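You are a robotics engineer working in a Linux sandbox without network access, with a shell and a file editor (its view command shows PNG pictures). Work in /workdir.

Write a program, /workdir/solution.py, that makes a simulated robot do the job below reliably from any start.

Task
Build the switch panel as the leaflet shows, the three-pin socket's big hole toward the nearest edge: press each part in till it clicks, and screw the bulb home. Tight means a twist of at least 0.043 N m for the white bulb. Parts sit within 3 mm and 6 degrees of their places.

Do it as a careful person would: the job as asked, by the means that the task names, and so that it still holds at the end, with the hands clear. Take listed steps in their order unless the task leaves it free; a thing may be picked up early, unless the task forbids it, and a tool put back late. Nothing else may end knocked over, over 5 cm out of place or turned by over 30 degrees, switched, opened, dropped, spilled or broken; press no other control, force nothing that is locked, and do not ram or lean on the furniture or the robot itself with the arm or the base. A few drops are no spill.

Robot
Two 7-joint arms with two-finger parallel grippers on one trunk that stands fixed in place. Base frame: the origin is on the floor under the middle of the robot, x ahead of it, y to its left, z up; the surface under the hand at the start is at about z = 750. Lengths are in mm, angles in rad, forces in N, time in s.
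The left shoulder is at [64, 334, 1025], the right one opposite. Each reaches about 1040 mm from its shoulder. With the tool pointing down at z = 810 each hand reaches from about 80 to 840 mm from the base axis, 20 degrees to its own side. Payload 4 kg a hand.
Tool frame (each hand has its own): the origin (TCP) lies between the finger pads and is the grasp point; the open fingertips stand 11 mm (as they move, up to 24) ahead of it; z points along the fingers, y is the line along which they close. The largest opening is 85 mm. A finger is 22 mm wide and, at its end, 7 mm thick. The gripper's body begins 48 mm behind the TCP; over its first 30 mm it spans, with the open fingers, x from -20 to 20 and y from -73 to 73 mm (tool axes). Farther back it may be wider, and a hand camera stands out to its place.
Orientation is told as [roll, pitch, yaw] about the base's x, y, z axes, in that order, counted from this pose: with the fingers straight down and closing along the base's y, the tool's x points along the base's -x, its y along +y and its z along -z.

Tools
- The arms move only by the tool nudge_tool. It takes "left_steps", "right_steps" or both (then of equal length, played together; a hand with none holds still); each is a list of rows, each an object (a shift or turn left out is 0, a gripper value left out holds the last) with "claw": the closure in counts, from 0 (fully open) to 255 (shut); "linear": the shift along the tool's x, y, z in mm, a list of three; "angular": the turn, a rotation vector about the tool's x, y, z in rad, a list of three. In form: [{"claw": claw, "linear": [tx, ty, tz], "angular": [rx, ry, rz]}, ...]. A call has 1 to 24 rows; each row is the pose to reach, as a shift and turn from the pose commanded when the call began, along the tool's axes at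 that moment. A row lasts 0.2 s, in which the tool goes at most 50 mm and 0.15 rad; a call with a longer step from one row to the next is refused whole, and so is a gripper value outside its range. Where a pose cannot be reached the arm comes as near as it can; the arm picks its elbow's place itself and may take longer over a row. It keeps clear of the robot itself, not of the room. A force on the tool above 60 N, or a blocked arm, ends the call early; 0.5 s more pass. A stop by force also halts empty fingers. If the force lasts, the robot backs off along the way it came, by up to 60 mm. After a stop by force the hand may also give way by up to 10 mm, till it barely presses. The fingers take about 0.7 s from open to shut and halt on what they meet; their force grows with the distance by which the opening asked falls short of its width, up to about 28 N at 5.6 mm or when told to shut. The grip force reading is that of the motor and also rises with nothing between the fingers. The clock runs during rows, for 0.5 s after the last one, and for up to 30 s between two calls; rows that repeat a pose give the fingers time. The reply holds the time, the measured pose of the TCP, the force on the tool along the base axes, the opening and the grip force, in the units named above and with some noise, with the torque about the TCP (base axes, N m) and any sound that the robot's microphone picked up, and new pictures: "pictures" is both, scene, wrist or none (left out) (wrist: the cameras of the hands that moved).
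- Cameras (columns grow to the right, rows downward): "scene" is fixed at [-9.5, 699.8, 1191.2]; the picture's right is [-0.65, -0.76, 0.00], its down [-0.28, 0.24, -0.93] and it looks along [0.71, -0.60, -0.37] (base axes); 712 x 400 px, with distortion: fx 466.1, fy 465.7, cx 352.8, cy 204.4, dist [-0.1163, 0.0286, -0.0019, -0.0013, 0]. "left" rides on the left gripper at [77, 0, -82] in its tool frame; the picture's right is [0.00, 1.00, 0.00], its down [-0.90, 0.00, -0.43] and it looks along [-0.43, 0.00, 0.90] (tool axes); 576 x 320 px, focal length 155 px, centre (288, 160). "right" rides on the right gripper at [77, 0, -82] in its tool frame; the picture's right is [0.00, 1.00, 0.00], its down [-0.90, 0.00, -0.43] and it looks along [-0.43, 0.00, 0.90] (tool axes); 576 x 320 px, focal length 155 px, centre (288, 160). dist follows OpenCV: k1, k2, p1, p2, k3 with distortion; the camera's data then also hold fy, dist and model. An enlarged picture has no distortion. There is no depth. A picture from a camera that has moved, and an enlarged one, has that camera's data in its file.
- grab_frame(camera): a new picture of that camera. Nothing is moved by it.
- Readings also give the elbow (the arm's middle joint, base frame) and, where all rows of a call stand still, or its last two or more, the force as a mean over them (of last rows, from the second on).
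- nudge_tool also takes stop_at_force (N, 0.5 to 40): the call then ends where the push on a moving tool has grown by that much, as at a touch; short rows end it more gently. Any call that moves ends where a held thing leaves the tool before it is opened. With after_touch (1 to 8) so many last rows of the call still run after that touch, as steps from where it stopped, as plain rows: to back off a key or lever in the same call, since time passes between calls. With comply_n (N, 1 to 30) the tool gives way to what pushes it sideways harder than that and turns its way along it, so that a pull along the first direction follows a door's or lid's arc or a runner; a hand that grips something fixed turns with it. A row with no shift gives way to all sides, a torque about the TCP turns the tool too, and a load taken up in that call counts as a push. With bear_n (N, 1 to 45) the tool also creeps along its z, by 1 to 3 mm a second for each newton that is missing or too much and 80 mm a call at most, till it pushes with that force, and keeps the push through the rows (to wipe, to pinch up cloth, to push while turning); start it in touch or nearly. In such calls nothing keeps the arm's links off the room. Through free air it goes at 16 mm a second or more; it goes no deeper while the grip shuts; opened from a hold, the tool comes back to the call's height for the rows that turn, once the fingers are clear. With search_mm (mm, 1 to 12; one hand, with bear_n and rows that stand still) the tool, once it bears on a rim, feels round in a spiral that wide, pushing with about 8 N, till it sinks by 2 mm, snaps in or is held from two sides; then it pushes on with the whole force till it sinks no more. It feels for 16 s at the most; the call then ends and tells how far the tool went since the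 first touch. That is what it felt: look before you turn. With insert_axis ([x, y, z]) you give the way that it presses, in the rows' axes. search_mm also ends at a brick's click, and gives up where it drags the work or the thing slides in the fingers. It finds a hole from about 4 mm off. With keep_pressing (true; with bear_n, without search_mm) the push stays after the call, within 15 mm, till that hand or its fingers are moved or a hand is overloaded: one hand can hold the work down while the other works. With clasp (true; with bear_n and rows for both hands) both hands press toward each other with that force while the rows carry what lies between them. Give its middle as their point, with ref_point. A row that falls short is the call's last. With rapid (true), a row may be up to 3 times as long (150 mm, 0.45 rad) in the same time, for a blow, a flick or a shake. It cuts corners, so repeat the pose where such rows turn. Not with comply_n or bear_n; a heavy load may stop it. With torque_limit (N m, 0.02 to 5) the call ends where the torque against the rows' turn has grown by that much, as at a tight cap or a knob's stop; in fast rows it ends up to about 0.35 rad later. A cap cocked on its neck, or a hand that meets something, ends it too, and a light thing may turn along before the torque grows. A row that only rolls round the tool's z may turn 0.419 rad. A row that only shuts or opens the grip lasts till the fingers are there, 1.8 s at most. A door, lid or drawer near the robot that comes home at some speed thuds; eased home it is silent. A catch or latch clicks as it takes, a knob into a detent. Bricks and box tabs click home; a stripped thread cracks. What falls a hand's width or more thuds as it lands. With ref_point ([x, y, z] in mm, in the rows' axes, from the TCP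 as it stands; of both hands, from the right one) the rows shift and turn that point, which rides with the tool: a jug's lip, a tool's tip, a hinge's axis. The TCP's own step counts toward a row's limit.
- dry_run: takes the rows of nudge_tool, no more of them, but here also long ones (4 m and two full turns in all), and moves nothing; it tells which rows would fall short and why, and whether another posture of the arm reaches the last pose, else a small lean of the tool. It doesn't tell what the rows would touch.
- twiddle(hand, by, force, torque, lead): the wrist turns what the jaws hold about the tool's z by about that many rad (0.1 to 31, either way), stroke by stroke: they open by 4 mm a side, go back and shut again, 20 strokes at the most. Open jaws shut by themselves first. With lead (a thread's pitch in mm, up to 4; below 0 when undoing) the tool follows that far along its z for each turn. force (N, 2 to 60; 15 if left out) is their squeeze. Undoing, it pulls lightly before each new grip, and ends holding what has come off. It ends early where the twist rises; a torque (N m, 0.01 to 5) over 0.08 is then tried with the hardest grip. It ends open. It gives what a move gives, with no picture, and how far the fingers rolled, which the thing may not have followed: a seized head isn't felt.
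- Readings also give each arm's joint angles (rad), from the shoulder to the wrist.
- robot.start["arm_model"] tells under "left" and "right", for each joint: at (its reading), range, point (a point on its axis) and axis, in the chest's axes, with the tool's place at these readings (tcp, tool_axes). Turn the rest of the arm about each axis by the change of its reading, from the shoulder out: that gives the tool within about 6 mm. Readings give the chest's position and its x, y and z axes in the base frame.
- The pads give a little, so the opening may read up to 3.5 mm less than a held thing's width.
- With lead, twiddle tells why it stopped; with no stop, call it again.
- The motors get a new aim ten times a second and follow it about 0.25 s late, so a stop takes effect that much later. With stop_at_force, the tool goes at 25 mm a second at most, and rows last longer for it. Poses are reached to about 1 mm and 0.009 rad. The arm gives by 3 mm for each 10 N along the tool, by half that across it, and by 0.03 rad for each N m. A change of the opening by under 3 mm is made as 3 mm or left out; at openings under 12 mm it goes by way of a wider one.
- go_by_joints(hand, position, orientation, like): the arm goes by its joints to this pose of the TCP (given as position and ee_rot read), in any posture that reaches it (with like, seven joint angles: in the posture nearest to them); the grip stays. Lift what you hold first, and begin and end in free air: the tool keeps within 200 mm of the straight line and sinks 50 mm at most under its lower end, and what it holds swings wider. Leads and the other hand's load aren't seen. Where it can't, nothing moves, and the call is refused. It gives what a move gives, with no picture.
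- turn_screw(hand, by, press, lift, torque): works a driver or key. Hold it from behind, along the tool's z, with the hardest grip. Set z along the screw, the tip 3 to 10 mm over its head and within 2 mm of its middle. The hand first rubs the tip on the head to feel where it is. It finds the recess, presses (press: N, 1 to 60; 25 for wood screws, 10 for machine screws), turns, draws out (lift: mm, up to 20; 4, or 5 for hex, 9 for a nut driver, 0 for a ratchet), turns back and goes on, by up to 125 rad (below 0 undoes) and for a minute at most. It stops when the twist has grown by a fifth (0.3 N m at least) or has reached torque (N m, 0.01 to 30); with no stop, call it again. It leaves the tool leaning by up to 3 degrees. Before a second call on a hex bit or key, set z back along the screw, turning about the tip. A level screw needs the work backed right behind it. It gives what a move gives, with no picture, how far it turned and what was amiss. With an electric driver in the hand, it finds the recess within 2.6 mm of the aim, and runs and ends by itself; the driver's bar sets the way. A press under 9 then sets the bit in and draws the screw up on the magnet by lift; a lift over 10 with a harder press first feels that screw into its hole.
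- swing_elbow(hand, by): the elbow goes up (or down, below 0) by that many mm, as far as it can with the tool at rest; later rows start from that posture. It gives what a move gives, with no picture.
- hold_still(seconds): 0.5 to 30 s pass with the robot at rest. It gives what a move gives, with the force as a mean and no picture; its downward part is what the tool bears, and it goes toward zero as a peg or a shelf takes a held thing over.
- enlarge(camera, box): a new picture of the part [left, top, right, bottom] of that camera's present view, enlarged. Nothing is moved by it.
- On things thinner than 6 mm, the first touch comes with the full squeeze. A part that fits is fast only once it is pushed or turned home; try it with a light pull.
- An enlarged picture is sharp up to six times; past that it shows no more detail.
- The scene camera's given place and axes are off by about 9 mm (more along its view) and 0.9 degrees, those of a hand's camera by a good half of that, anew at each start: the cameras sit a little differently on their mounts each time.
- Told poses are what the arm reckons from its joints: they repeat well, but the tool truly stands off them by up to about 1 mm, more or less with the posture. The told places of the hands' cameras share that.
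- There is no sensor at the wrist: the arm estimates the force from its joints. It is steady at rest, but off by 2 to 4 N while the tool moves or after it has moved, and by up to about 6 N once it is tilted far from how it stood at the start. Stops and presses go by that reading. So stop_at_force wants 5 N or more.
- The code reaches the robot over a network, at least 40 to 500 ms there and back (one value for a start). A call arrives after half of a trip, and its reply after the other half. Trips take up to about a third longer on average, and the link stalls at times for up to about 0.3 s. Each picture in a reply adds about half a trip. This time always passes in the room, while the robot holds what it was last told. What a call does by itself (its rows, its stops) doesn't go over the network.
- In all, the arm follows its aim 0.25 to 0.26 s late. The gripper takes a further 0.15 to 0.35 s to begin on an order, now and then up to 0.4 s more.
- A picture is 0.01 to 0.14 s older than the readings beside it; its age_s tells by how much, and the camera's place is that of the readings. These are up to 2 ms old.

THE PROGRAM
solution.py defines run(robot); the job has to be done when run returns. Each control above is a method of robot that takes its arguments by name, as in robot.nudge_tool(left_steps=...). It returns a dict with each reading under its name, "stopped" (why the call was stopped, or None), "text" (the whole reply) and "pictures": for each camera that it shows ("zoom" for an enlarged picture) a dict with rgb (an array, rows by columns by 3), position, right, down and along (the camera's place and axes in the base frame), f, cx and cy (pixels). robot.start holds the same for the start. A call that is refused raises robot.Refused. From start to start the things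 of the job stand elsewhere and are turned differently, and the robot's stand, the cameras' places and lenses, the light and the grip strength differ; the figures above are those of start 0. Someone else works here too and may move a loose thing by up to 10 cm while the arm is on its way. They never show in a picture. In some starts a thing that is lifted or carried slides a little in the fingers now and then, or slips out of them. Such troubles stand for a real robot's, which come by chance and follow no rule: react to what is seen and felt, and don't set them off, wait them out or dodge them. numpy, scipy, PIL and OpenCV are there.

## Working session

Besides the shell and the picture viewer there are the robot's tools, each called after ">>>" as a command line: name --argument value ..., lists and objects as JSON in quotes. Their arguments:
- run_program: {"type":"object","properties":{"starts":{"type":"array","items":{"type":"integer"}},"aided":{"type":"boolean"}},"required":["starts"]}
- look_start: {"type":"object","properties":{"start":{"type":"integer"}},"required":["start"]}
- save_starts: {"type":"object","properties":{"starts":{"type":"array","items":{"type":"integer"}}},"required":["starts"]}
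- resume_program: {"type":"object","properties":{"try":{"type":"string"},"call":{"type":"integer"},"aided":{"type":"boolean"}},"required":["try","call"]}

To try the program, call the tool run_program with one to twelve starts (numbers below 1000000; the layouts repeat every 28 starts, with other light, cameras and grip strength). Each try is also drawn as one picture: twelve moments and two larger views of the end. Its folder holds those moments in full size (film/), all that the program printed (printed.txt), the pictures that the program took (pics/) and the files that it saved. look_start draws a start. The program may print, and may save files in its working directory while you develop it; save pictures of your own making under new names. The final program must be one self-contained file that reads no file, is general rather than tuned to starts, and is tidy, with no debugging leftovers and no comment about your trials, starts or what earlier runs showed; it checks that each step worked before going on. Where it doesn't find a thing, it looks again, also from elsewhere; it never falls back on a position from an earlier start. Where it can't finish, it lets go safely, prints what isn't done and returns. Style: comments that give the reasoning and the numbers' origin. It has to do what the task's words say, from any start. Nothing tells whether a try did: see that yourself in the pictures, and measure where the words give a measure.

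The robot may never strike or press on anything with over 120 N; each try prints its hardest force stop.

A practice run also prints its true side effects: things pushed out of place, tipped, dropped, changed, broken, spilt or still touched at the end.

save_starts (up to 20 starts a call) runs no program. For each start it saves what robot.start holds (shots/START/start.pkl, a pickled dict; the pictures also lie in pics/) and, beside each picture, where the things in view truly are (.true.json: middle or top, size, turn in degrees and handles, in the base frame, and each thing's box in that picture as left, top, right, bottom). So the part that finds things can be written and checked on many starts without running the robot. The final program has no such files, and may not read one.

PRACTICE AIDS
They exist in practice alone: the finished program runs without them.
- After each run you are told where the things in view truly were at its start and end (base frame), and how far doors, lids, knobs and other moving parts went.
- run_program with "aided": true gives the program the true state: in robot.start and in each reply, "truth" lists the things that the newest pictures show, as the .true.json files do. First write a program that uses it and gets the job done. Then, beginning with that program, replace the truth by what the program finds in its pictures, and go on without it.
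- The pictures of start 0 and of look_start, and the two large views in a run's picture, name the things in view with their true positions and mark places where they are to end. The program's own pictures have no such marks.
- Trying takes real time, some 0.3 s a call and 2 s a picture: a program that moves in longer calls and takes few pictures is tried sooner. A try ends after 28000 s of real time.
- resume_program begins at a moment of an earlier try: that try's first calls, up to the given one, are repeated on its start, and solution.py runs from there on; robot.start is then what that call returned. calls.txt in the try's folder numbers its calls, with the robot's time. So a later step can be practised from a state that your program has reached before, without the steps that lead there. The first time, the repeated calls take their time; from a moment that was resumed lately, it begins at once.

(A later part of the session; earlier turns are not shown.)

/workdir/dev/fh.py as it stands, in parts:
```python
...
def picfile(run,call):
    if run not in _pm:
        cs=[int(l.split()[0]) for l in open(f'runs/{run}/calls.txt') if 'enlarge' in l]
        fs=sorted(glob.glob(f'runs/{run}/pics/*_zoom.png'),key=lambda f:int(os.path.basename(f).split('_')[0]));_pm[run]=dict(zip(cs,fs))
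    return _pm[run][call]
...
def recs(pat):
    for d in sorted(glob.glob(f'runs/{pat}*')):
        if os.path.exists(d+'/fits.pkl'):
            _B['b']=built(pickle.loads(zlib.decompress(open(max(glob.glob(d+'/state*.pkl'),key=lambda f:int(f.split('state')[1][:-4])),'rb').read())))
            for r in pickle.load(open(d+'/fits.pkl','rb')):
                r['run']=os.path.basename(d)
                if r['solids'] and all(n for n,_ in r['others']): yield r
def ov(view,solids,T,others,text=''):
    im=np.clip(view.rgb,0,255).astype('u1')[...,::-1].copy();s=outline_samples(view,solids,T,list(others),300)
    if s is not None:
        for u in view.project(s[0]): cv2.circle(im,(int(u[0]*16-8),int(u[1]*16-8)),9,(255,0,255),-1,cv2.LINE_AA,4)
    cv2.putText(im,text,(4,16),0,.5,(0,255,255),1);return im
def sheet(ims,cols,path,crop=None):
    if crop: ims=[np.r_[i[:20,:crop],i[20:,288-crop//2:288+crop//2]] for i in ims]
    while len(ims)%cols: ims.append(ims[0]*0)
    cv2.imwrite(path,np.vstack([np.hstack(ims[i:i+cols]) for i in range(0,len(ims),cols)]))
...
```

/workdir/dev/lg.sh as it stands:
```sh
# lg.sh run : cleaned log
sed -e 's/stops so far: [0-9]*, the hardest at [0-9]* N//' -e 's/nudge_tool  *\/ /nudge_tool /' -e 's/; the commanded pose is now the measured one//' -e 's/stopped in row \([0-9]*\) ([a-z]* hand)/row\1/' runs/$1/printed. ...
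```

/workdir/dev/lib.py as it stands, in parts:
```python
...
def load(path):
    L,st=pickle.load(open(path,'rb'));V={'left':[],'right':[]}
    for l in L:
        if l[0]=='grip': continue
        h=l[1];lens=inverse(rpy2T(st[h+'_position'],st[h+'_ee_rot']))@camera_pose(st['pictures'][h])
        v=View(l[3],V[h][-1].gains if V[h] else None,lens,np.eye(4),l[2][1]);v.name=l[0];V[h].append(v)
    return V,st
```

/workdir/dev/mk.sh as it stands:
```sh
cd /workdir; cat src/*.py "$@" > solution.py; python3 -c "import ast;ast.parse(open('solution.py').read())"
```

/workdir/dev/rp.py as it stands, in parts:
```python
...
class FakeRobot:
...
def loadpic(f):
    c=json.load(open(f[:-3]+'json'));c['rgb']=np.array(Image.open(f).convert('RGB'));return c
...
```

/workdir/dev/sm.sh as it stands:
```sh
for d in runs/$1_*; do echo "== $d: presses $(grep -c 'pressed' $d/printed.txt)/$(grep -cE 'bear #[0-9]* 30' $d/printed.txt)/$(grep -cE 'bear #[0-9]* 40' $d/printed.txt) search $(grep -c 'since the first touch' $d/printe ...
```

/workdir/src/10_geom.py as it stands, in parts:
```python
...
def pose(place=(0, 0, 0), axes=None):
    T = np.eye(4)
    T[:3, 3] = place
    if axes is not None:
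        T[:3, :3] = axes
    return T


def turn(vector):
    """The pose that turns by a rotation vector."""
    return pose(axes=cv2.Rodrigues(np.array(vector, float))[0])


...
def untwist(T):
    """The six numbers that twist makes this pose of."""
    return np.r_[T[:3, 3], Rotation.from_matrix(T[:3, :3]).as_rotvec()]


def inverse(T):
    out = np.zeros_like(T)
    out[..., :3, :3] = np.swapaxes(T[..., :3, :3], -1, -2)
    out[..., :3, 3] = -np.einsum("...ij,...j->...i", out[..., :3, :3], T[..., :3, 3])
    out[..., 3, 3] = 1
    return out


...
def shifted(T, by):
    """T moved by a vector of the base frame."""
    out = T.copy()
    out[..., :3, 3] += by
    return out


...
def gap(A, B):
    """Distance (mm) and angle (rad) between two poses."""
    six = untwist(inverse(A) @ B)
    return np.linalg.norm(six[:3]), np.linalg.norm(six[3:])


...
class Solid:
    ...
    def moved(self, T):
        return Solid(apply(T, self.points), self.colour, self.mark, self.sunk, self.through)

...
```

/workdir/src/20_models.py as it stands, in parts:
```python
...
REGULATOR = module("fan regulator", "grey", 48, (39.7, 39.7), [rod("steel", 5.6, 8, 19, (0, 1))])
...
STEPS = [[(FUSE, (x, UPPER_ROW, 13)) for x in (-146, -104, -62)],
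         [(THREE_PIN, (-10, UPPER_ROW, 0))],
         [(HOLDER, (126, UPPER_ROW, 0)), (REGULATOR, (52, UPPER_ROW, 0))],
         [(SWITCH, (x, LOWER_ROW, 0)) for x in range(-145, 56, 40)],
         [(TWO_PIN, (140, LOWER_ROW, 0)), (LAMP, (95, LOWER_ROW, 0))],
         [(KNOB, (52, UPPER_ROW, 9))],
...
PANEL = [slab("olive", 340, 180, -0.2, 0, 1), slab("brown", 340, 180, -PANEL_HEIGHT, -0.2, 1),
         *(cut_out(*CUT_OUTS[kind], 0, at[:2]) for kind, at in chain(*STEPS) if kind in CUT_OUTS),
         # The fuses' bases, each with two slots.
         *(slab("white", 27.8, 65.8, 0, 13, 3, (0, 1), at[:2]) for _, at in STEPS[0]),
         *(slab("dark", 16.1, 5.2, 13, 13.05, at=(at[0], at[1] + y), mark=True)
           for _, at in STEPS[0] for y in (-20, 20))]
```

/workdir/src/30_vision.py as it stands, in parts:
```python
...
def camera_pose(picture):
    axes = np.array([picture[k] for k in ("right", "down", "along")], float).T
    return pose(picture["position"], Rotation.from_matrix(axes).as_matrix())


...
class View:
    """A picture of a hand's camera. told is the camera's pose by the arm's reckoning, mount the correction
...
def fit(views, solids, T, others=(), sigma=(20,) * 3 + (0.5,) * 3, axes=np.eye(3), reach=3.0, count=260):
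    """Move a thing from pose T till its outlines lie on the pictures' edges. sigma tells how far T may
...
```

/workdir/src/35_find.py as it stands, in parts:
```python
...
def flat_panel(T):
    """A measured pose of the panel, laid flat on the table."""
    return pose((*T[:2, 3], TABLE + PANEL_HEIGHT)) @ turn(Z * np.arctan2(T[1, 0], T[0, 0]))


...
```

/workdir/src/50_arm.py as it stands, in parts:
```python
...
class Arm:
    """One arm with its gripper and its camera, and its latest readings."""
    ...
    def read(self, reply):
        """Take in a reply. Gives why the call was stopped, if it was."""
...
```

>>> run_program --starts '[119,121,116,120]' --aided true

```text
start 119: the program ran to its end; ended at 1135 s after 537 calls; force stops 0; side effects: none; picture: runs/033_start119/film.png
truly, at the start (base frame, mm): switch panel box middle [443.0, -24.0, 777.0], turned 84.0 degrees; white switch middle [626.0, 274.0, 762.0], turned 116.0 degrees; white switch middle [599.0, 207.0, 762.0], turned -98.0 degrees; white switch middle [539.0, 291.0, 762.0], turned -32.0 degrees; white switch middle [667.0, 140.0, 762.0], turned 8.0 degrees; white switch middle [636.0, 41.0, 762.0], turned -122.0 degrees; white switch middle [472.0, 283.0, 762.0], turned -177.0 degrees; porcelain fuse middle [703.0, 365.0, 762.0], turned -54.0 degrees; porcelain fuse middle [731.0, 253.0, 762.0], turned -19.0 degrees; porcelain fuse middle [728.0, 29.0, 762.0], turned 17.0 degrees; red indicator middle [624.0, -350.0, 762.0], turned -174.0 degrees; two-pin socket middle [636.0, -142.0, 762.0], turned 22.0 degrees; three-pin socket middle [553.0, -391.0, 762.0], turned 176.0 degrees; fan regulator middle [518.0, -469.0, 767.0], turned 86.0 degrees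; batten holder middle [379.0, -375.0, 772.0], turned 153.0 degrees; blue knob middle [551.0, -251.0, 758.0], turned -132.0 degrees
truly, at the end (base frame, mm): switch panel box middle [439.0, -21.0, 777.0], turned 83.0 degrees; white switch middle [487.0, -12.0, 791.0], turned 83.0 degrees; white switch middle [477.0, -91.0, 791.0], turned 83.0 degrees; white switch middle [473.0, -131.0, 791.0], turned 83.0 degrees; white switch middle [468.0, -171.0, 791.0], turned -97.0 degrees; white switch middle [492.0, 28.0, 791.0], turned 83.0 degrees; white switch middle [482.0, -52.0, 791.0], turned 83.0 degrees; porcelain fuse middle [390.0, -78.0, 811.0], turned 83.0 degrees; porcelain fuse middle [385.0, -120.0, 811.0], turned 84.0 degrees; porcelain fuse middle [380.0, -161.0, 811.0], turned 83.0 degrees; red indicator middle [496.0, 68.0, 790.0], turned -97.0 degrees; two-pin socket middle [501.0, 112.0, 788.0], turned 83.0 degrees; three-pin socket middle [396.0, -26.0, 788.0], turned 83.0 degrees; fan regulator middle [404.0, 35.0, 794.0], turned 83.0 degrees; batten holder middle [412.0, 109.0, 802.0], turned 173.0 degrees; blue knob middle [404.0, 35.0, 809.0], turned -48.0 degrees
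................................................................................................................................................................................................................................................................................................................................................................................................................................................................................................................................................................................................................................................................................................................................................................................................................................................................................................................................................................................................................................................................................................................................................................................................................................................................................................................................................................................................................................................................................................................................................................................................................................................................................................................................................................................................................................................................................................................................................................................................................................................................................................................................................................................................................................................................................................................................................................................................................................................................................................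...................................................................................................

start 121: the program ran to its end; ended at 1130 s after 512 calls; force stops 0; side effects: none; picture: runs/033_start121/film.png
truly, at the start (base frame, mm): switch panel box middle [659.0, 2.0, 777.0], turned -90.0 degrees; white switch middle [430.0, -62.0, 762.0], turned 166.0 degrees; white switch middle [523.0, 67.0, 762.0], turned 9.0 degrees; white switch middle [727.0, 441.0, 762.0], turned -11.0 degrees; white switch middle [491.0, 339.0, 762.0], turned 100.0 degrees; white switch middle [867.0, 324.0, 762.0], turned 91.0 degrees; white switch middle [464.0, 422.0, 762.0], turned -87.0 degrees; porcelain fuse middle [650.0, 305.0, 762.0], turned -45.0 degrees; porcelain fuse middle [517.0, 203.0, 762.0], turned -26.0 degrees; porcelain fuse middle [777.0, 259.0, 762.0], turned 174.0 degrees; red indicator middle [500.0, -25.0, 762.0], turned -80.0 degrees; two-pin socket middle [541.0, -229.0, 762.0], turned 172.0 degrees; three-pin socket middle [630.0, -356.0, 762.0], turned 19.0 degrees; fan regulator middle [426.0, -279.0, 767.0], turned -78.0 degrees; batten holder middle [831.0, -457.0, 772.0], turned -137.0 degrees; blue knob middle [515.0, -155.0, 758.0], turned -2.0 degrees
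truly, at the end (base frame, mm): switch panel box middle [659.0, 2.0, 777.0], turned -90.0 degrees; white switch middle [613.0, 67.0, 791.0], turned -90.0 degrees; white switch middle [614.0, -53.0, 791.0], turned 90.0 degrees; white switch middle [613.0, 107.0, 791.0], turned 90.0 degrees; white switch middle [613.0, 147.0, 791.0], turned -90.0 degrees; white switch middle [613.0, 27.0, 791.0], turned 90.0 degrees; white switch middle [613.0, -13.0, 791.0], turned 91.0 degrees; porcelain fuse middle [701.0, 148.0, 811.0], turned 90.0 degrees; porcelain fuse middle [701.0, 106.0, 811.0], turned 90.0 degrees; porcelain fuse middle [701.0, 64.0, 811.0], turned 90.0 degrees; red indicator middle [614.0, -93.0, 791.0], turned 91.0 degrees; two-pin socket middle [613.0, -138.0, 788.0], turned -90.0 degrees; three-pin socket middle [701.0, 12.0, 788.0], turned -90.0 degrees; fan regulator middle [701.0, -50.0, 794.0], turned -90.0 degrees; batten holder middle [701.0, -124.0, 802.0], turned -90.0 degrees; blue knob middle [701.0, -50.0, 809.0], turned -93.0 degrees
.........................................................................................................................................................................................................................................................................................................................................................................................................................................................................................................................................................................................................................................................................................................................................................................................................................................................................................................................................................................................................................................................................................................................................................................................................................................................................................................................................................................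..........................................................................................................................................................................................................................................................................................................................................................................................................................................................................................................................................................................................................................................................................................................................................................................................................................................................................................................................................................................................................................................................................................................................................................................................................................

start 116: the program ran to its end; ended at 1462 s after 618 calls; force stops 0; side effects: none; picture: runs/033_start116/film.png
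truly, at the start (base frame, mm): switch panel box middle [598.0, -90.0, 777.0], turned -90.0 degrees; white switch middle [461.0, -72.0, 762.0], turned -16.0 degrees; white switch middle [342.0, 102.0, 762.0], turned -13.0 degrees; white switch middle [760.0, 324.0, 762.0], turned -58.0 degrees; white switch middle [420.0, 49.0, 762.0], turned 116.0 degrees; white switch middle [504.0, 253.0, 762.0], turned -170.0 degrees; white switch middle [522.0, 184.0, 762.0], turned 114.0 degrees; porcelain fuse middle [551.0, 341.0, 762.0], turned 139.0 degrees; porcelain fuse middle [597.0, 195.0, 762.0], turned -10.0 degrees; porcelain fuse middle [753.0, 174.0, 762.0], turned 57.0 degrees; red indicator middle [356.0, -135.0, 762.0], turned 107.0 degrees; two-pin socket middle [504.0, -497.0, 762.0], turned -95.0 degrees; three-pin socket middle [847.0, -374.0, 762.0], turned -18.0 degrees; fan regulator middle [741.0, -169.0, 767.0], turned 121.0 degrees; batten holder middle [496.0, -348.0, 772.0], turned 158.0 degrees; blue knob middle [385.0, -70.0, 758.0], turned -163.0 degrees
truly, at the end (base frame, mm): switch panel box middle [598.0, -90.0, 777.0], turned -90.0 degrees; white switch middle [552.0, -105.0, 791.0], turned -90.0 degrees; white switch middle [552.0, 15.0, 791.0], turned 90.0 degrees; white switch middle [552.0, -145.0, 791.0], turned 90.0 degrees; white switch middle [552.0, -25.0, 791.0], turned -90.0 degrees; white switch middle [552.0, 55.0, 791.0], turned 90.0 degrees; white switch middle [552.0, -65.0, 791.0], turned -90.0 degrees; porcelain fuse middle [640.0, -28.0, 811.0], turned 90.0 degrees; porcelain fuse middle [640.0, 14.0, 811.0], turned 90.0 degrees; porcelain fuse middle [640.0, 56.0, 811.0], turned 90.0 degrees; red indicator middle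 [552.0, -185.0, 790.0], turned -90.0 degrees; two-pin socket middle [552.0, -230.0, 788.0], turned 90.0 degrees; three-pin socket middle [640.0, -80.0, 788.0], turned -90.0 degrees; fan regulator middle [640.0, -142.0, 794.0], turned 90.0 degrees; batten holder middle [640.0, -216.0, 802.0], turned 0.0 degrees; blue knob middle [640.0, -142.0, 809.0], turned 107.0 degrees
........................................................................................................................................................................................................................................................................................................................................................................................................................................................................................................................................................................................................................................................................................................................................................................................................................................................................................................................................................................................................................................................................................................................................................................................................................................................................................................................................................................................................................................................................................................................................................................................................................................................................................................................................................................................................................................................................................................................................................................................................................................................................................................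...........................................................................................................................................................................................................................................................................................................................................................................................................................................................................................

start 120: the program ran to its end; ended at 1200 s after 583 calls; force stops 0; side effects: none; picture: runs/033_start120/film.png
truly, at the start (base frame, mm): switch panel box middle [578.0, -49.0, 777.0], turned -88.0 degrees; white switch middle [399.0, 158.0, 762.0], turned 104.0 degrees; white switch middle [535.0, 353.0, 762.0], turned -114.0 degrees; white switch middle [460.0, 328.0, 762.0], turned 12.0 degrees; white switch middle [782.0, 239.0, 762.0], turned 38.0 degrees; white switch middle [702.0, 286.0, 762.0], turned -90.0 degrees; white switch middle [774.0, 319.0, 762.0], turned -169.0 degrees; porcelain fuse middle [580.0, 233.0, 762.0], turned 42.0 degrees; porcelain fuse middle [701.0, 211.0, 762.0], turned -85.0 degrees; porcelain fuse middle [846.0, 271.0, 762.0], turned 2.0 degrees; red indicator middle [543.0, -275.0, 762.0], turned 113.0 degrees; two-pin socket middle [481.0, -384.0, 762.0], turned -168.0 degrees; three-pin socket middle [445.0, -294.0, 762.0], turned 72.0 degrees; fan regulator middle [384.0, 14.0, 767.0], turned -114.0 degrees; batten holder middle [554.0, -359.0, 772.0], turned 109.0 degrees; blue knob middle [763.0, -324.0, 758.0], turned -81.0 degrees
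truly, at the end (base frame, mm): switch panel box middle [600.0, 10.0, 777.0], turned -89.0 degrees; white switch middle [554.0, 74.0, 791.0], turned -89.0 degrees; white switch middle [555.0, -6.0, 791.0], turned 91.0 degrees; white switch middle [556.0, -46.0, 791.0], turned 90.0 degrees; white switch middle [553.0, 114.0, 791.0], turned -89.0 degrees; white switch middle [553.0, 154.0, 791.0], turned 91.0 degrees; white switch middle [555.0, 34.0, 791.0], turned -89.0 degrees; porcelain fuse middle [640.0, 156.0, 811.0], turned 91.0 degrees; porcelain fuse middle [641.0, 114.0, 811.0], turned 91.0 degrees; porcelain fuse middle [642.0, 72.0, 811.0], turned 91.0 degrees; red indicator middle [556.0, -86.0, 790.0], turned -89.0 degrees; two-pin socket middle [556.0, -131.0, 788.0], turned 91.0 degrees; three-pin socket middle [642.0, 21.0, 788.0], turned -89.0 degrees; fan regulator middle [643.0, -41.0, 794.0], turned 91.0 degrees; batten holder middle [644.0, -115.0, 802.0], turned 2.0 degrees; blue knob middle [643.0, -41.0, 809.0], turned -95.0 degrees
...........................................................................................................................................................................................................................................................................................................................................................................................................................................................................................................................................................................................................................................................................................................................................................................................................................................................................................................................................................................................................................................................................................................................................................................................................................................................................................................................................................................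........................................................................................................................................................................................................................................................................................................................................................................................................................................................................................................................................................................................................................................................................................................................................................................................................................................................................................................................................................................................................................................................................................................................................................................................................................
```

```bash
cd /workdir && sh dev/sm.sh 033 14; sh dev/lg.sh 033_start119 150 | grep -A22 "fan regulator" | head -60
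```

```text
== runs/033_start116: presses 11/1/1 search 12 askew 0 thud 0 The panel is built.
LA: the fuse isn't where it was seen
  NEW [('fuse', [603.0, 265.0, 763.0], -0.27)]
  t=594 #259 DRAG three-pin socket right [ 847.7 -373.6  766. ] 29 [-37.6 -13.7   0. ]
== runs/033_start119: presses 13/1/0 search 12 askew 0 thud 0 The panel is built.
== runs/033_start120: presses 8/0/0 search 12 askew 0 thud 0 The panel is built.
LA: the panel isn't where it was seen
  NEW [('fuse', [306.0, -91.0, 761.0], 1.0)]
== runs/033_start121: presses 11/2/0 search 12 askew 0 thud 0 The panel is built.
  t=378 #193 fan regulator right [ 517.5 -469.1  765.9] 0 > 0 (52, 42, 0) w 57 short 0.0 cost 0.2  slack 16
    fit59 see_part q 0.88 [ 519.  -470.9  765.9] [ 1.5 -1.8 -0.   0.2  0.1 -0.3] E [ 1.  -1.9  0.4] 0
    line #197 9 z 786.7 err [ 0.4 -0.5  0.2] 0.2 deg F [ 1.5 -1.3  1.8] w 73.2
    fit60 see_held q 0.90 [409.1  33.6 843.6] [ 0.9 -0.5 -0.3  0.2 -0.1 -0.1] E [ 0.1 -2.4  0.1] -0
    fit61 see_held q 0.90 [409.1  33.4 843.2] [ 0.9 -0.8 -0.6  0.1 -0.1 -0.1] E [ 0.1 -2.6 -0.3] -0
    fit62 see_panel q 0.96 [440.4 -24.  791.9] [-1.4 -0.4 -0.1 -0.  -0.   0. ] E [ 0.4 -2.   0.4] -0
    line #204  z 832.2 err [ 0.6 -0.3  0. ] 0.4 deg F [ 0.3 -2.3  0.9] w 56.8
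    line #205  z 832.3 err [ 0.6 -0.4  0.1] 0.5 deg F [-0.7 -1.  -0.3] w 56.8
    line #206 14 z 821.2 err [0.  0.5 0. ] 0.4 deg F [ 0.9 -2.9  0.6] w 56.8
      #207 nudge_tool heard: snap
    bear #207 20 ['comply_n'] z 813.0 d [ 0.3 -0.6 -8.2] 0.5 deg F [-1.7 -4.9 19.8] w 56.8
  t=404 #209 white switch left [598.8 207.7 761.8] 39v > 40 (-65, -46, 0) w 57 short 6.0 cost 1.9  slack 16
    fit63 see_part q 0.88 [598.4 208.5 761.2] [-0.4  0.8 -0.6 -0.1  0.1  0.2] E [-0.8  0.5 -1. ] 0
    line #214 9 z 774.5 err [ 0.5  0.1 -0.3] 0.1 deg F [-1.6  1.9  1.6] w 73.2
    fit64 see_held q 0.97 [477.3 -94.7 843.2] [-0.8 -0.1 -0.4 -0.1 -0.1  0.3] E [-1.7 -0.7  1.1] -1
    fit65 see_held q 0.96 [477.3 -94.8 842.7] [-0.8 -0.2 -0.9 -0.8 -0.   0.4] E [-1.7 -0.8  0.6] -1
    fit66 see_panel q 0.85 [437.7 -22.8 792. ] [-2.7  1.2 -0.  -0.   0.  -0.1] E [-2.3 -0.8  0.5] -0
    line #223  z 828.2 err [ 0.6  0.6 -0.1] 0.4 deg F [-1.7  1.2  0.9] w 56.8
    line #224  z 828.1 err [-0.5  0.  -0.2] 0.6 deg F [-0.9  1.1  1.3] w 56.8
    line #225 14 z 820.3 err [0.3 0.6 3. ] 0.3 deg F [-2.2  3.2  6.4] w 56.8
      #226 nudge_tool the left tool went since the first touch: [-0.1, 0.0, -5.5] / row9: it sank and bears again, or is held from two sides
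    bear #226 10 ['search_mm'] z 814.8 d [ 0.  -0.1 -5.5] 0.3 deg F [-1.1  1.1  2.6] w 56.8
    line #227 7 z 814.8 err [0.  0.  1.4] 0.1 deg F [-1.4  1.1  4.1] w 56.8
```

```bash
cd /workdir && export OMP_NUM_THREADS=1 OPENBLAS_NUM_THREADS=1; cat > /tmp/a.py <<'E'
exec(open('/workdir/dev/rp.py').read())
run='032_start119'
P,A=pickle.load(open('/tmp/119.pkl','rb'));lens=Arm(FakeRobot(),'right').lens
def V(n,op): return View(loadpic(f'runs/{run}/pics/{n}_zoom.png'),A[1][1],lens,A[1][0],op)
v=V(229,73);T0=pose((516.4,-469.35,766))@turn(Z*1.5);T,q=fit([v],REGULATOR.solids,T0,(),(4,4,.7,.02,.02,.12),reach=4);print(q,untwist(T),v.tool[:3,3],v.tool[:3,2]);ims=[ov(v,REGULATOR.solids,T,[])]
tool=shifted(v.tool,-60*Z);held=inverse(tool)@T;print(untwist(held))
B=PANEL+[s.moved(pose(at)) for k,at in list(chain(*STEPS))[:5] for s in k.solids]
for a,b in((235,236),(243,244),(252,253)):
    v=V(a,57);w=V(b,57)
    g=min(REGULATOR.grips,key=lambda g:gap(g.pose,inverse(held))[0]+50*gap(g.pose,inverse(held))[1]);h=inverse(g.pose)
    T,q=fit([v],REGULATOR.solids,v.tool@h,[(B,P)],(2.5,1,2.5,.02,.1,.02),v.tool[:3,:3],4)
    T1,q1=fit([v],REGULATOR.solids,v.tool@h,[(B,P)],(1,1,1,.015,.015,.015),v.tool[:3,:3],2)
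    P2,q2=fit([w],B,P,[(REGULATOR.solids,T)],(3,3,1.5,.006,.006,.015),reach=4,count=500)
    print(a,q1,untwist(inverse(v.tool@h)@T1),q,untwist(inverse(v.tool@h)@T),'panel',q2,untwist(P2),'rel',untwist(inverse(P2@pose((52,42,0)))@T))
    P=flat_panel(P2);ims+=[ov(v,REGULATOR.solids,T,[]),ov(w,B,P2,[(REGULATOR.solids,T)])]
sheet(ims[:6],2,'view/a.png')
E
python3 /tmp/a.py; awk '$1>=196 && $1<=232' runs/032_start119/calls.txt | tr '\n' ';' | sed 's/ s nudge_tool//g'
```

```text
0.8829787234042553 [ 518.75 -472.55  765.87    0.     -0.      1.5 ] [ 514.69 -469.35  847.69] [ 0. -0. -1.]
[-2.84  4.26 21.83 -3.14  0.01  0.01]
235 0.8741258741258742 [-0.67 -0.37  1.07  0.    0.    0.  ] 0.8811188811188811 [-0.5  -0.42  1.33  0.    0.01  0.01] panel 0.961864406779661 [438.74 -23.9  791.87   0.    -0.     1.44] rel [ 6.04 -1.96 51.22  0.    0.    0.01]
243 0.9366197183098591 [-0.84 -0.3   1.05  0.    0.    0.  ] 0.9290780141843972 [-0.67 -0.37  1.3   0.    0.    0.01] panel 0.963265306122449 [438.31 -23.79 791.81   0.    -0.     1.44] rel [-1.88 -3.62 48.28 -0.02  0.01 -0.04]
252 0.8391608391608392 [-0.99 -0.28  1.    0.   -0.    0.  ] 0.8958333333333334 [-0.68 -0.39  1.54  0.   -0.    0.01] panel 0.9535864978902954 [438.67 -23.68 791.94   0.    -0.     1.44] rel [-3.84 -3.1  50.76 -0.   -0.01  0.01]
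196 406.1;197 408.1;198 410.1;199 412.2;200 416.0;201 416.1 s enlarge;202 416.4 s enlarge;203 418.5;204 419.6;205 421.2;206 438.0;207 439.4;208 439.5 s enlarge;209 439.8 s enlarge;210 441.8;211 442.8;212 443.9;213 445.5;214 462.8;215 464.2;216 464.3 s enlarge;217 464.5 s enlarge;218 466.7;219 467.7;220 468.7;221 470.3;222 487.5;223 488.9;224 492.7;225 495.3;226 496.5;227 498.4;228 502.0;229 503.0;230 503.1 s enlarge;231 503.3 s enlarge;232 503.4 s enlarge;
```

View /workdir/view/a.png

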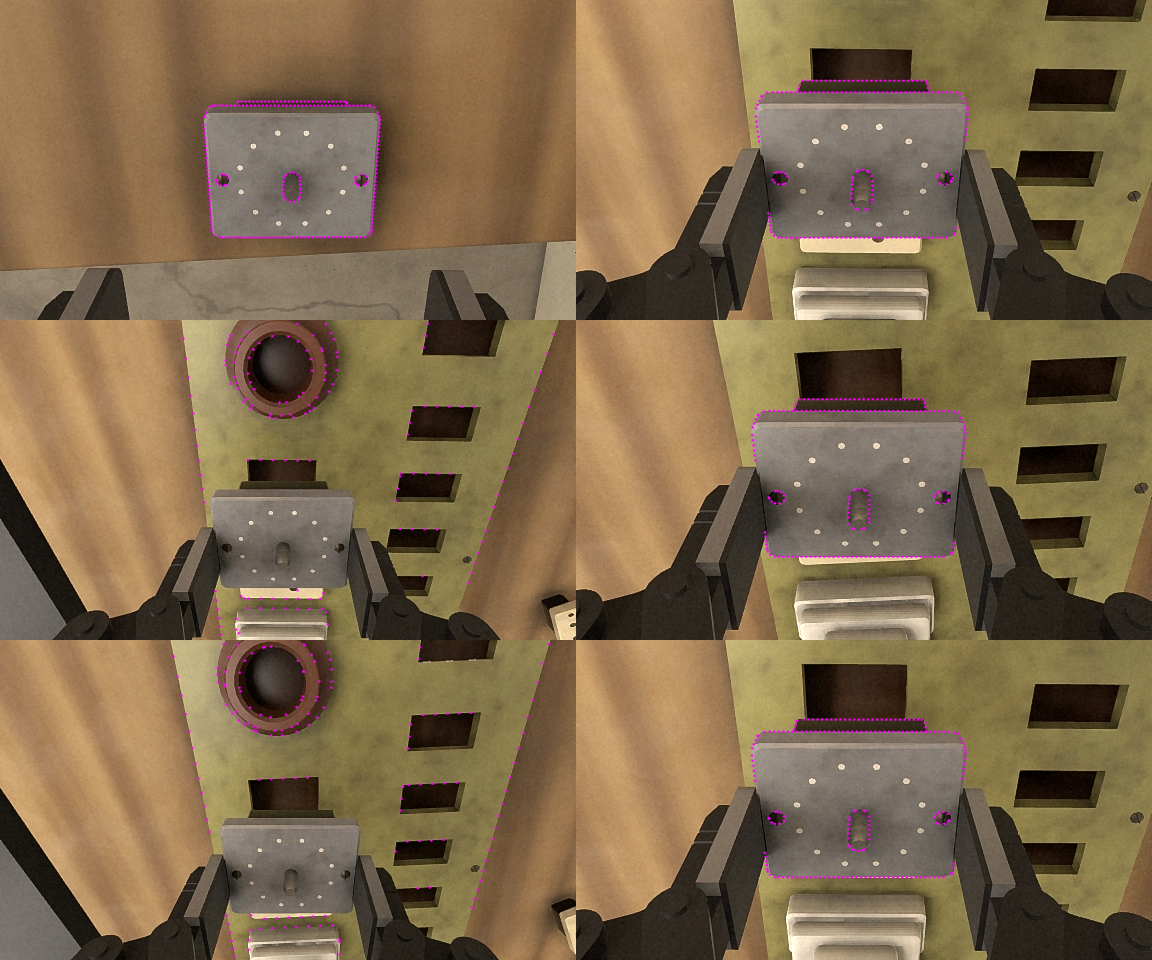

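```bash
cd /workdir && cat > solution.py <<'E'
import numpy as np,cv2
def show(r,tag):
    print(tag,r.get('right_position'),r.get('right_ee_rot'),r.get('right_force'),r.get('right_moment'),r.get('right_joint angles'),r.get('right_elbow'),r.get('stopped'))
def tr(robot,n):
    for c in('right','scene'):
        r=robot.grab_frame(camera=c);L=r['truth'];L=L['things'] if isinstance(L,dict) else L
        cv2.imwrite(f'{c}{n}.png',r['pictures'][c]['rgb'][...,::-1])
    print([(t['name'],t['centre'],t.get('yaw')) for t in L if 'box' in t['name'] or 'regul' in t['name'] or 'three' in t['name'] or 'holder' in t['name']])
def run(robot):
    show(robot.start,'start');tr(robot,0)
    r=robot.nudge_tool(right_steps=[{}]*10,bear_n=10,insert_axis=[0,0,1]);show(r,'bear');tr(robot,1)
    r=robot.nudge_tool(right_steps=[{}]*10,bear_n=10,comply_n=3,insert_axis=[0,0,1]);show(r,'push');tr(robot,2)
    r=robot.nudge_tool(right_steps=[{}]*10,bear_n=20,comply_n=3,insert_axis=[0,0,1]);show(r,'push');tr(robot,3)
E
```

```text
(no output)
```

>>> resume_program --try "032_start119" --call 205 --aided true

```text
start 119: the program ran to its end; ended at 430 s after 11 calls; force stops 0; side effects: sb speed is still touched; picture: runs/034_start119/film.png
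truly, at the start (base frame, mm): switch panel box middle [443.0, -24.0, 777.0], turned 84.0 degrees; white switch middle [626.0, 274.0, 762.0], turned 116.0 degrees; white switch middle [599.0, 207.0, 762.0], turned -98.0 degrees; white switch middle [539.0, 291.0, 762.0], turned -32.0 degrees; white switch middle [667.0, 140.0, 762.0], turned 8.0 degrees; white switch middle [636.0, 41.0, 762.0], turned -122.0 degrees; white switch middle [472.0, 283.0, 762.0], turned -177.0 degrees; porcelain fuse middle [703.0, 365.0, 762.0], turned -54.0 degrees; porcelain fuse middle [731.0, 253.0, 762.0], turned -19.0 degrees; porcelain fuse middle [728.0, 29.0, 762.0], turned 17.0 degrees; red indicator middle [624.0, -350.0, 762.0], turned -174.0 degrees; two-pin socket middle [636.0, -142.0, 762.0], turned 22.0 degrees; three-pin socket middle [553.0, -391.0, 762.0], turned 176.0 degrees; fan regulator middle [518.0, -469.0, 767.0], turned 86.0 degrees; batten holder middle [379.0, -375.0, 772.0], turned 153.0 degrees; blue knob middle [551.0, -251.0, 758.0], turned -132.0 degrees
truly, at the end (base frame, mm): switch panel box middle [438.0, -20.0, 777.0], turned 82.0 degrees; white switch middle [626.0, 274.0, 762.0], turned 116.0 degrees; white switch middle [599.0, 207.0, 762.0], turned -98.0 degrees; white switch middle [539.0, 291.0, 762.0], turned -32.0 degrees; white switch middle [667.0, 140.0, 762.0], turned 8.0 degrees; white switch middle [636.0, 41.0, 762.0], turned -122.0 degrees; white switch middle [472.0, 283.0, 762.0], turned -177.0 degrees; porcelain fuse middle [388.0, -76.0, 811.0], turned 83.0 degrees; porcelain fuse middle [383.0, -118.0, 811.0], turned 82.0 degrees; porcelain fuse middle [377.0, -159.0, 811.0], turned 82.0 degrees; red indicator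 middle [624.0, -350.0, 762.0], turned -174.0 degrees; two-pin socket middle [636.0, -142.0, 762.0], turned 22.0 degrees; three-pin socket middle [395.0, -24.0, 788.0], turned 82.0 degrees; fan regulator middle [405.0, 43.0, 809.0], turned 83.0 degrees; batten holder middle [413.0, 110.0, 802.0], turned 172.0 degrees; blue knob middle [551.0, -251.0, 758.0], turned -132.0 degrees
start [404.3, 39.4, 828.4] [0.002, 0.016, -1.7] [-2.0, -1.6, 12.6] [0.4, 0.02, 0.08] [0.883, 0.689, 0.112, 1.62, -0.106, 0.826, 0.717] [235.0, -125.8, 1348.9] None
[('switch panel box', [438.0, -20.0, 777.0], 82.0), ('three-pin socket', [395.0, -24.0, 788.0], 82.0), ('fan regulator', [405.0, 43.0, 809.0], 83.0), ('batten holder', [413.0, 110.0, 802.0], 172.0)]
bear [404.2, 39.6, 828.5] [0.003, 0.012, -1.702] [-1.2, -1.9, 9.9] [0.34, -0.08, 0.04] [0.887, 0.691, 0.115, 1.618, -0.105, 0.827, 0.71] [234.1, -124.9, 1349.2] None
[('switch panel box', [438.0, -20.0, 777.0], 82.0), ('three-pin socket', [395.0, -24.0, 788.0], 82.0), ('fan regulator', [405.0, 43.0, 809.0], 83.0), ('batten holder', [413.0, 110.0, 802.0], 172.0)]
push [404.3, 39.5, 828.4] [0.004, 0.014, -1.701] [-1.6, -0.4, 9.4] [0.4, -0.07, 0.03] [0.885, 0.689, 0.112, 1.62, -0.105, 0.826, 0.714] [233.9, -125.9, 1349.1] None
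[('switch panel box', [438.0, -20.0, 777.0], 82.0), ('three-pin socket', [395.0, -24.0, 788.0], 82.0), ('fan regulator', [405.0, 43.0, 809.0], 83.0), ('batten holder', [413.0, 110.0, 802.0], 172.0)]
push [404.0, 38.4, 827.2] [0.005, 0.019, -1.702] [-2.4, -2.0, 18.6] [0.35, -0.03, -0.02] [0.881, 0.688, 0.11, 1.628, -0.106, 0.812, 0.716] [235.2, -127.1, 1349.1] None
[('switch panel box', [438.0, -20.0, 777.0], 82.0), ('three-pin socket', [395.0, -24.0, 788.0], 82.0), ('fan regulator', [405.0, 43.0, 809.0], 83.0), ('batten holder', [413.0, 110.0, 802.0], 172.0)]
```

```bash
cd /workdir && sh dev/mk.sh; export OMP_NUM_THREADS=1 OPENBLAS_NUM_THREADS=1; cat > /tmp/a.py <<'E'
exec(open('/workdir/dev/rp.py').read())
run='032_start119'
P,A=pickle.load(open('/tmp/119.pkl','rb'));lens=Arm(FakeRobot(),'right').lens
def V(n,op): return View(loadpic(f'runs/{run}/pics/{n}_zoom.png'),A[1][1],lens,A[1][0],op)
B=PANEL+[s.moved(pose(at)) for k,at in list(chain(*STEPS))[:5] for s in k.solids]
w=V(236,57);P=pose((438.7,-23.9,792))@turn(Z*1.44);T=P@pose((58,40,51.2))
for dy in (2,4,5,6,7):
    for reach in (4,8):
        P2,q=fit([w],B,shifted(P,(0,dy,0)),[(REGULATOR.solids,T)],(3,3,1.5,.006,.006,.015),reach=reach,count=500);print(dy,reach,'q %.2f'%q,(P2-P)[:3,3],end=' | ')
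    print()
S=collections.defaultdict(list)
for pat in('026','027','029','033'):
  for r in recs(pat):
    if r['who']=='see_panel' and r['truth'] and r['q']>0.6:
        L=r['truth']['things'] if isinstance(r['truth'],dict) else r['truth'];b=[t for t in L if 'box' in t['name']]
        if not b: continue
        c=json.load(open(picfile(r['run'],r['views'][0][0])[:-3]+'json'));R=(camera_pose(c)@inverse(r['views'][0][3]))[:3,:3]
        S[r['run'],r['views'][0][1]].append(R.T@(r['T1'][:3,3]-np.r_[b[0]['centre'][:2],792]))
M=np.array([np.median(v,0) for v in S.values() if len(v)>2]);print(len(M),'mean',M.mean(0),'sd',M.std(0),'max',np.abs(M).max(0))
print([(k[0][4:],k[1][0],np.median(v,0).round(1).tolist()) for k,v in S.items() if len(v)>2 and np.linalg.norm(np.median(v,0))>1.6])
E
python3 /tmp/a.py
```

```text
2 4 q 0.95 [-0.16  0.   -0.15] | 2 8 q 0.95 [-0.16  0.   -0.15] | 
4 4 q 0.95 [-0.15  0.04 -0.14] | 4 8 q 0.95 [-0.15  0.03 -0.13] | 
5 4 q 0.93 [-0.15  0.05 -0.13] | 5 8 q 0.95 [-0.15  0.05 -0.14] | 
6 4 q 0.53 [ 0.56  5.47 -0.13] | 6 8 q 0.94 [-0.15  0.06 -0.13] | 
7 4 q 0.51 [ 0.61  5.9  -0.12] | 7 8 q 0.94 [-0.15  0.07 -0.13] | Traceback (most recent call last):
  File "/tmp/a.py", line 13, in <module>
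    for r in recs(pat):
             ~~~~^^^^^
  File "<string>", line 21, in recs
ValueError: max() iterable argument is empty
```

```bash
cd /workdir && ls && wc -l src/* && grep -n "def see_panel" -A70 src/70_job.py
```

```text
dev
pics
runs
shots
solution.py
src
start0
view
   188 src/10_geom.py
   229 src/20_models.py
    38 src/25_colours.py
   241 src/30_vision.py
   294 src/35_find.py
    70 src/40_kin.py
   113 src/45_room.py
   162 src/50_arm.py
   189 src/60_plan.py
   428 src/70_job.py
  1952 total
155:    def see_panel(self, arm, seat, others):
156-        """A seat's pose as this camera sees it from here. What error the camera has is then the same for
157-        the seat and for the part in the hand. The panel is light and creeps as it is worked on."""
158-        view = arm.look((self.panel @ seat)[:3, 3], 190)
159-        T, quality = fit([view], self.built, self.panel, others, (3, 3, 1.5, 0.006, 0.006, 0.015), reach=4, count=500)
160-        if quality < 0.4:
161-            raise Trouble("the panel isn't where it was seen")
162-        self.panel = flat_panel(T)
163-        return T @ seat
164-
165-    def see_seated(self, arm, part, seat):
166-        """How high over its seat a part stands."""
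167-        kind = part.kind
168-        goal = self.see_panel(arm, seat, [(kind.solids, part.pose)])
169-        view = arm.look(apply(goal, kind.middle), 100)
170-        T, quality = fit([view], kind.solids, shifted(goal, (part.pose - goal)[2, 3] * Z), self.fixed(),
171-                         (0.5, 0.5, 4, 0.05, 0.05, 0.01), reach=5)
172-        if quality < 0.4:
173-            raise Trouble(f"the {kind.name} isn't in its place")
174-        return (T - goal)[2, 3]
175-
176-    # ---- Handling ----------------------------------------------------------------------------
177-
178-    def check_held(self, move):
179-        """The pads give by up to 3.5 mm; an askew grip's width is only roughly known."""
180-        less, more = (12, 8) if move.grip.askew else (4.5, 3)
181-        if not -less < move.arm.opening - move.grip.width < more:
182-            raise Trouble(f"the {move.part.kind.name} isn't in the fingers")
183-
184-    def take(self, move, slack):
185-        """Take a part up. Gives its pose in the tool's frame."""
186-        arm, part, grip = move.arm, move.part, move.grip
187-        self.go(arm, shifted(part.pose @ grip.pose, HOVER * Z), claw(grip.width + slack))
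188-        self.see_part(arm, part)
189-        tool = part.pose @ grip.pose
190-        arm.tried += [tool, move.goal @ grip.pose]
191-        arm.line(shifted(tool, 28 * unit(Z - tool[2, 1] * tool[:3, 1])), 20)   # the last of the way is along the pads
192-        # The force reading is off by up to 4 N in motion, so about twice that is the least that tells of a touch.
193-        if arm.line(tool, 5, stop_at_force=9) and arm.pose[2, 3] > tool[2, 3] + 2.5:
194-            raise Trouble(f"the fingers met something over the {part.kind.name}")
195-        arm.grip(SHUT)
196-        self.check_held(move)
197-        held = inverse(arm.pose) @ part.pose
198-        held[1, 3] -= apply(held, grip.centre)[1]   # the fingers bring it to their middle
199-        arm.load, arm.source = apply(held, part.kind.points), arm.pose
200-        self.loose.remove(part)
201-        if arm.rise(30, stop_at_force=20):
202-            raise Trouble(f"the {part.kind.name} doesn't come up")
203-        self.check_held(move)
204-        return held
205-
206-    def drag(self, part, arm, tool, shift):
207-        """Draw a part along the table. The fingertips are sent 2 mm past their touch on its top, so the arm's give
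208-        presses them on with some 6 N, and they don't drop if they slide off."""
209-        arm.tried.append(tool)
210-        self.go(arm, shifted(tool, 25 * Z), SHUT)
211-        if arm.line(shifted(tool, 8 * Z), 5, stop_at_force=9):
212-            raise Trouble(f"the fingers met something over the {part.kind.name}")
213-        if not arm.line(shifted(tool, -7 * Z), 2, stop_at_force=6):
214-            raise Trouble(f"the {part.kind.name} isn't under the fingertips")
215-        arm.rise(-2)
216-        arm.line(shifted(arm.pose, shift), 4, stop_at_force=20)
217-        part.move_to(shifted(part.pose, (arm.pose - tool)[:3, 3] * (1, 1, 0)), 3.0)
218-        arm.rise(HOVER)
219-
220-    def set_down(self, move, held, slack):
221-        """Lay a held part on the table, down to a touch, and let go."""
222-        arm, part = move.arm, move.part
223-        self.go(arm, shifted(move.goal @ inverse(held), 35 * Z))
224-        arm.source = move.goal @ inverse(held)
225-        self.check_held(move)
```

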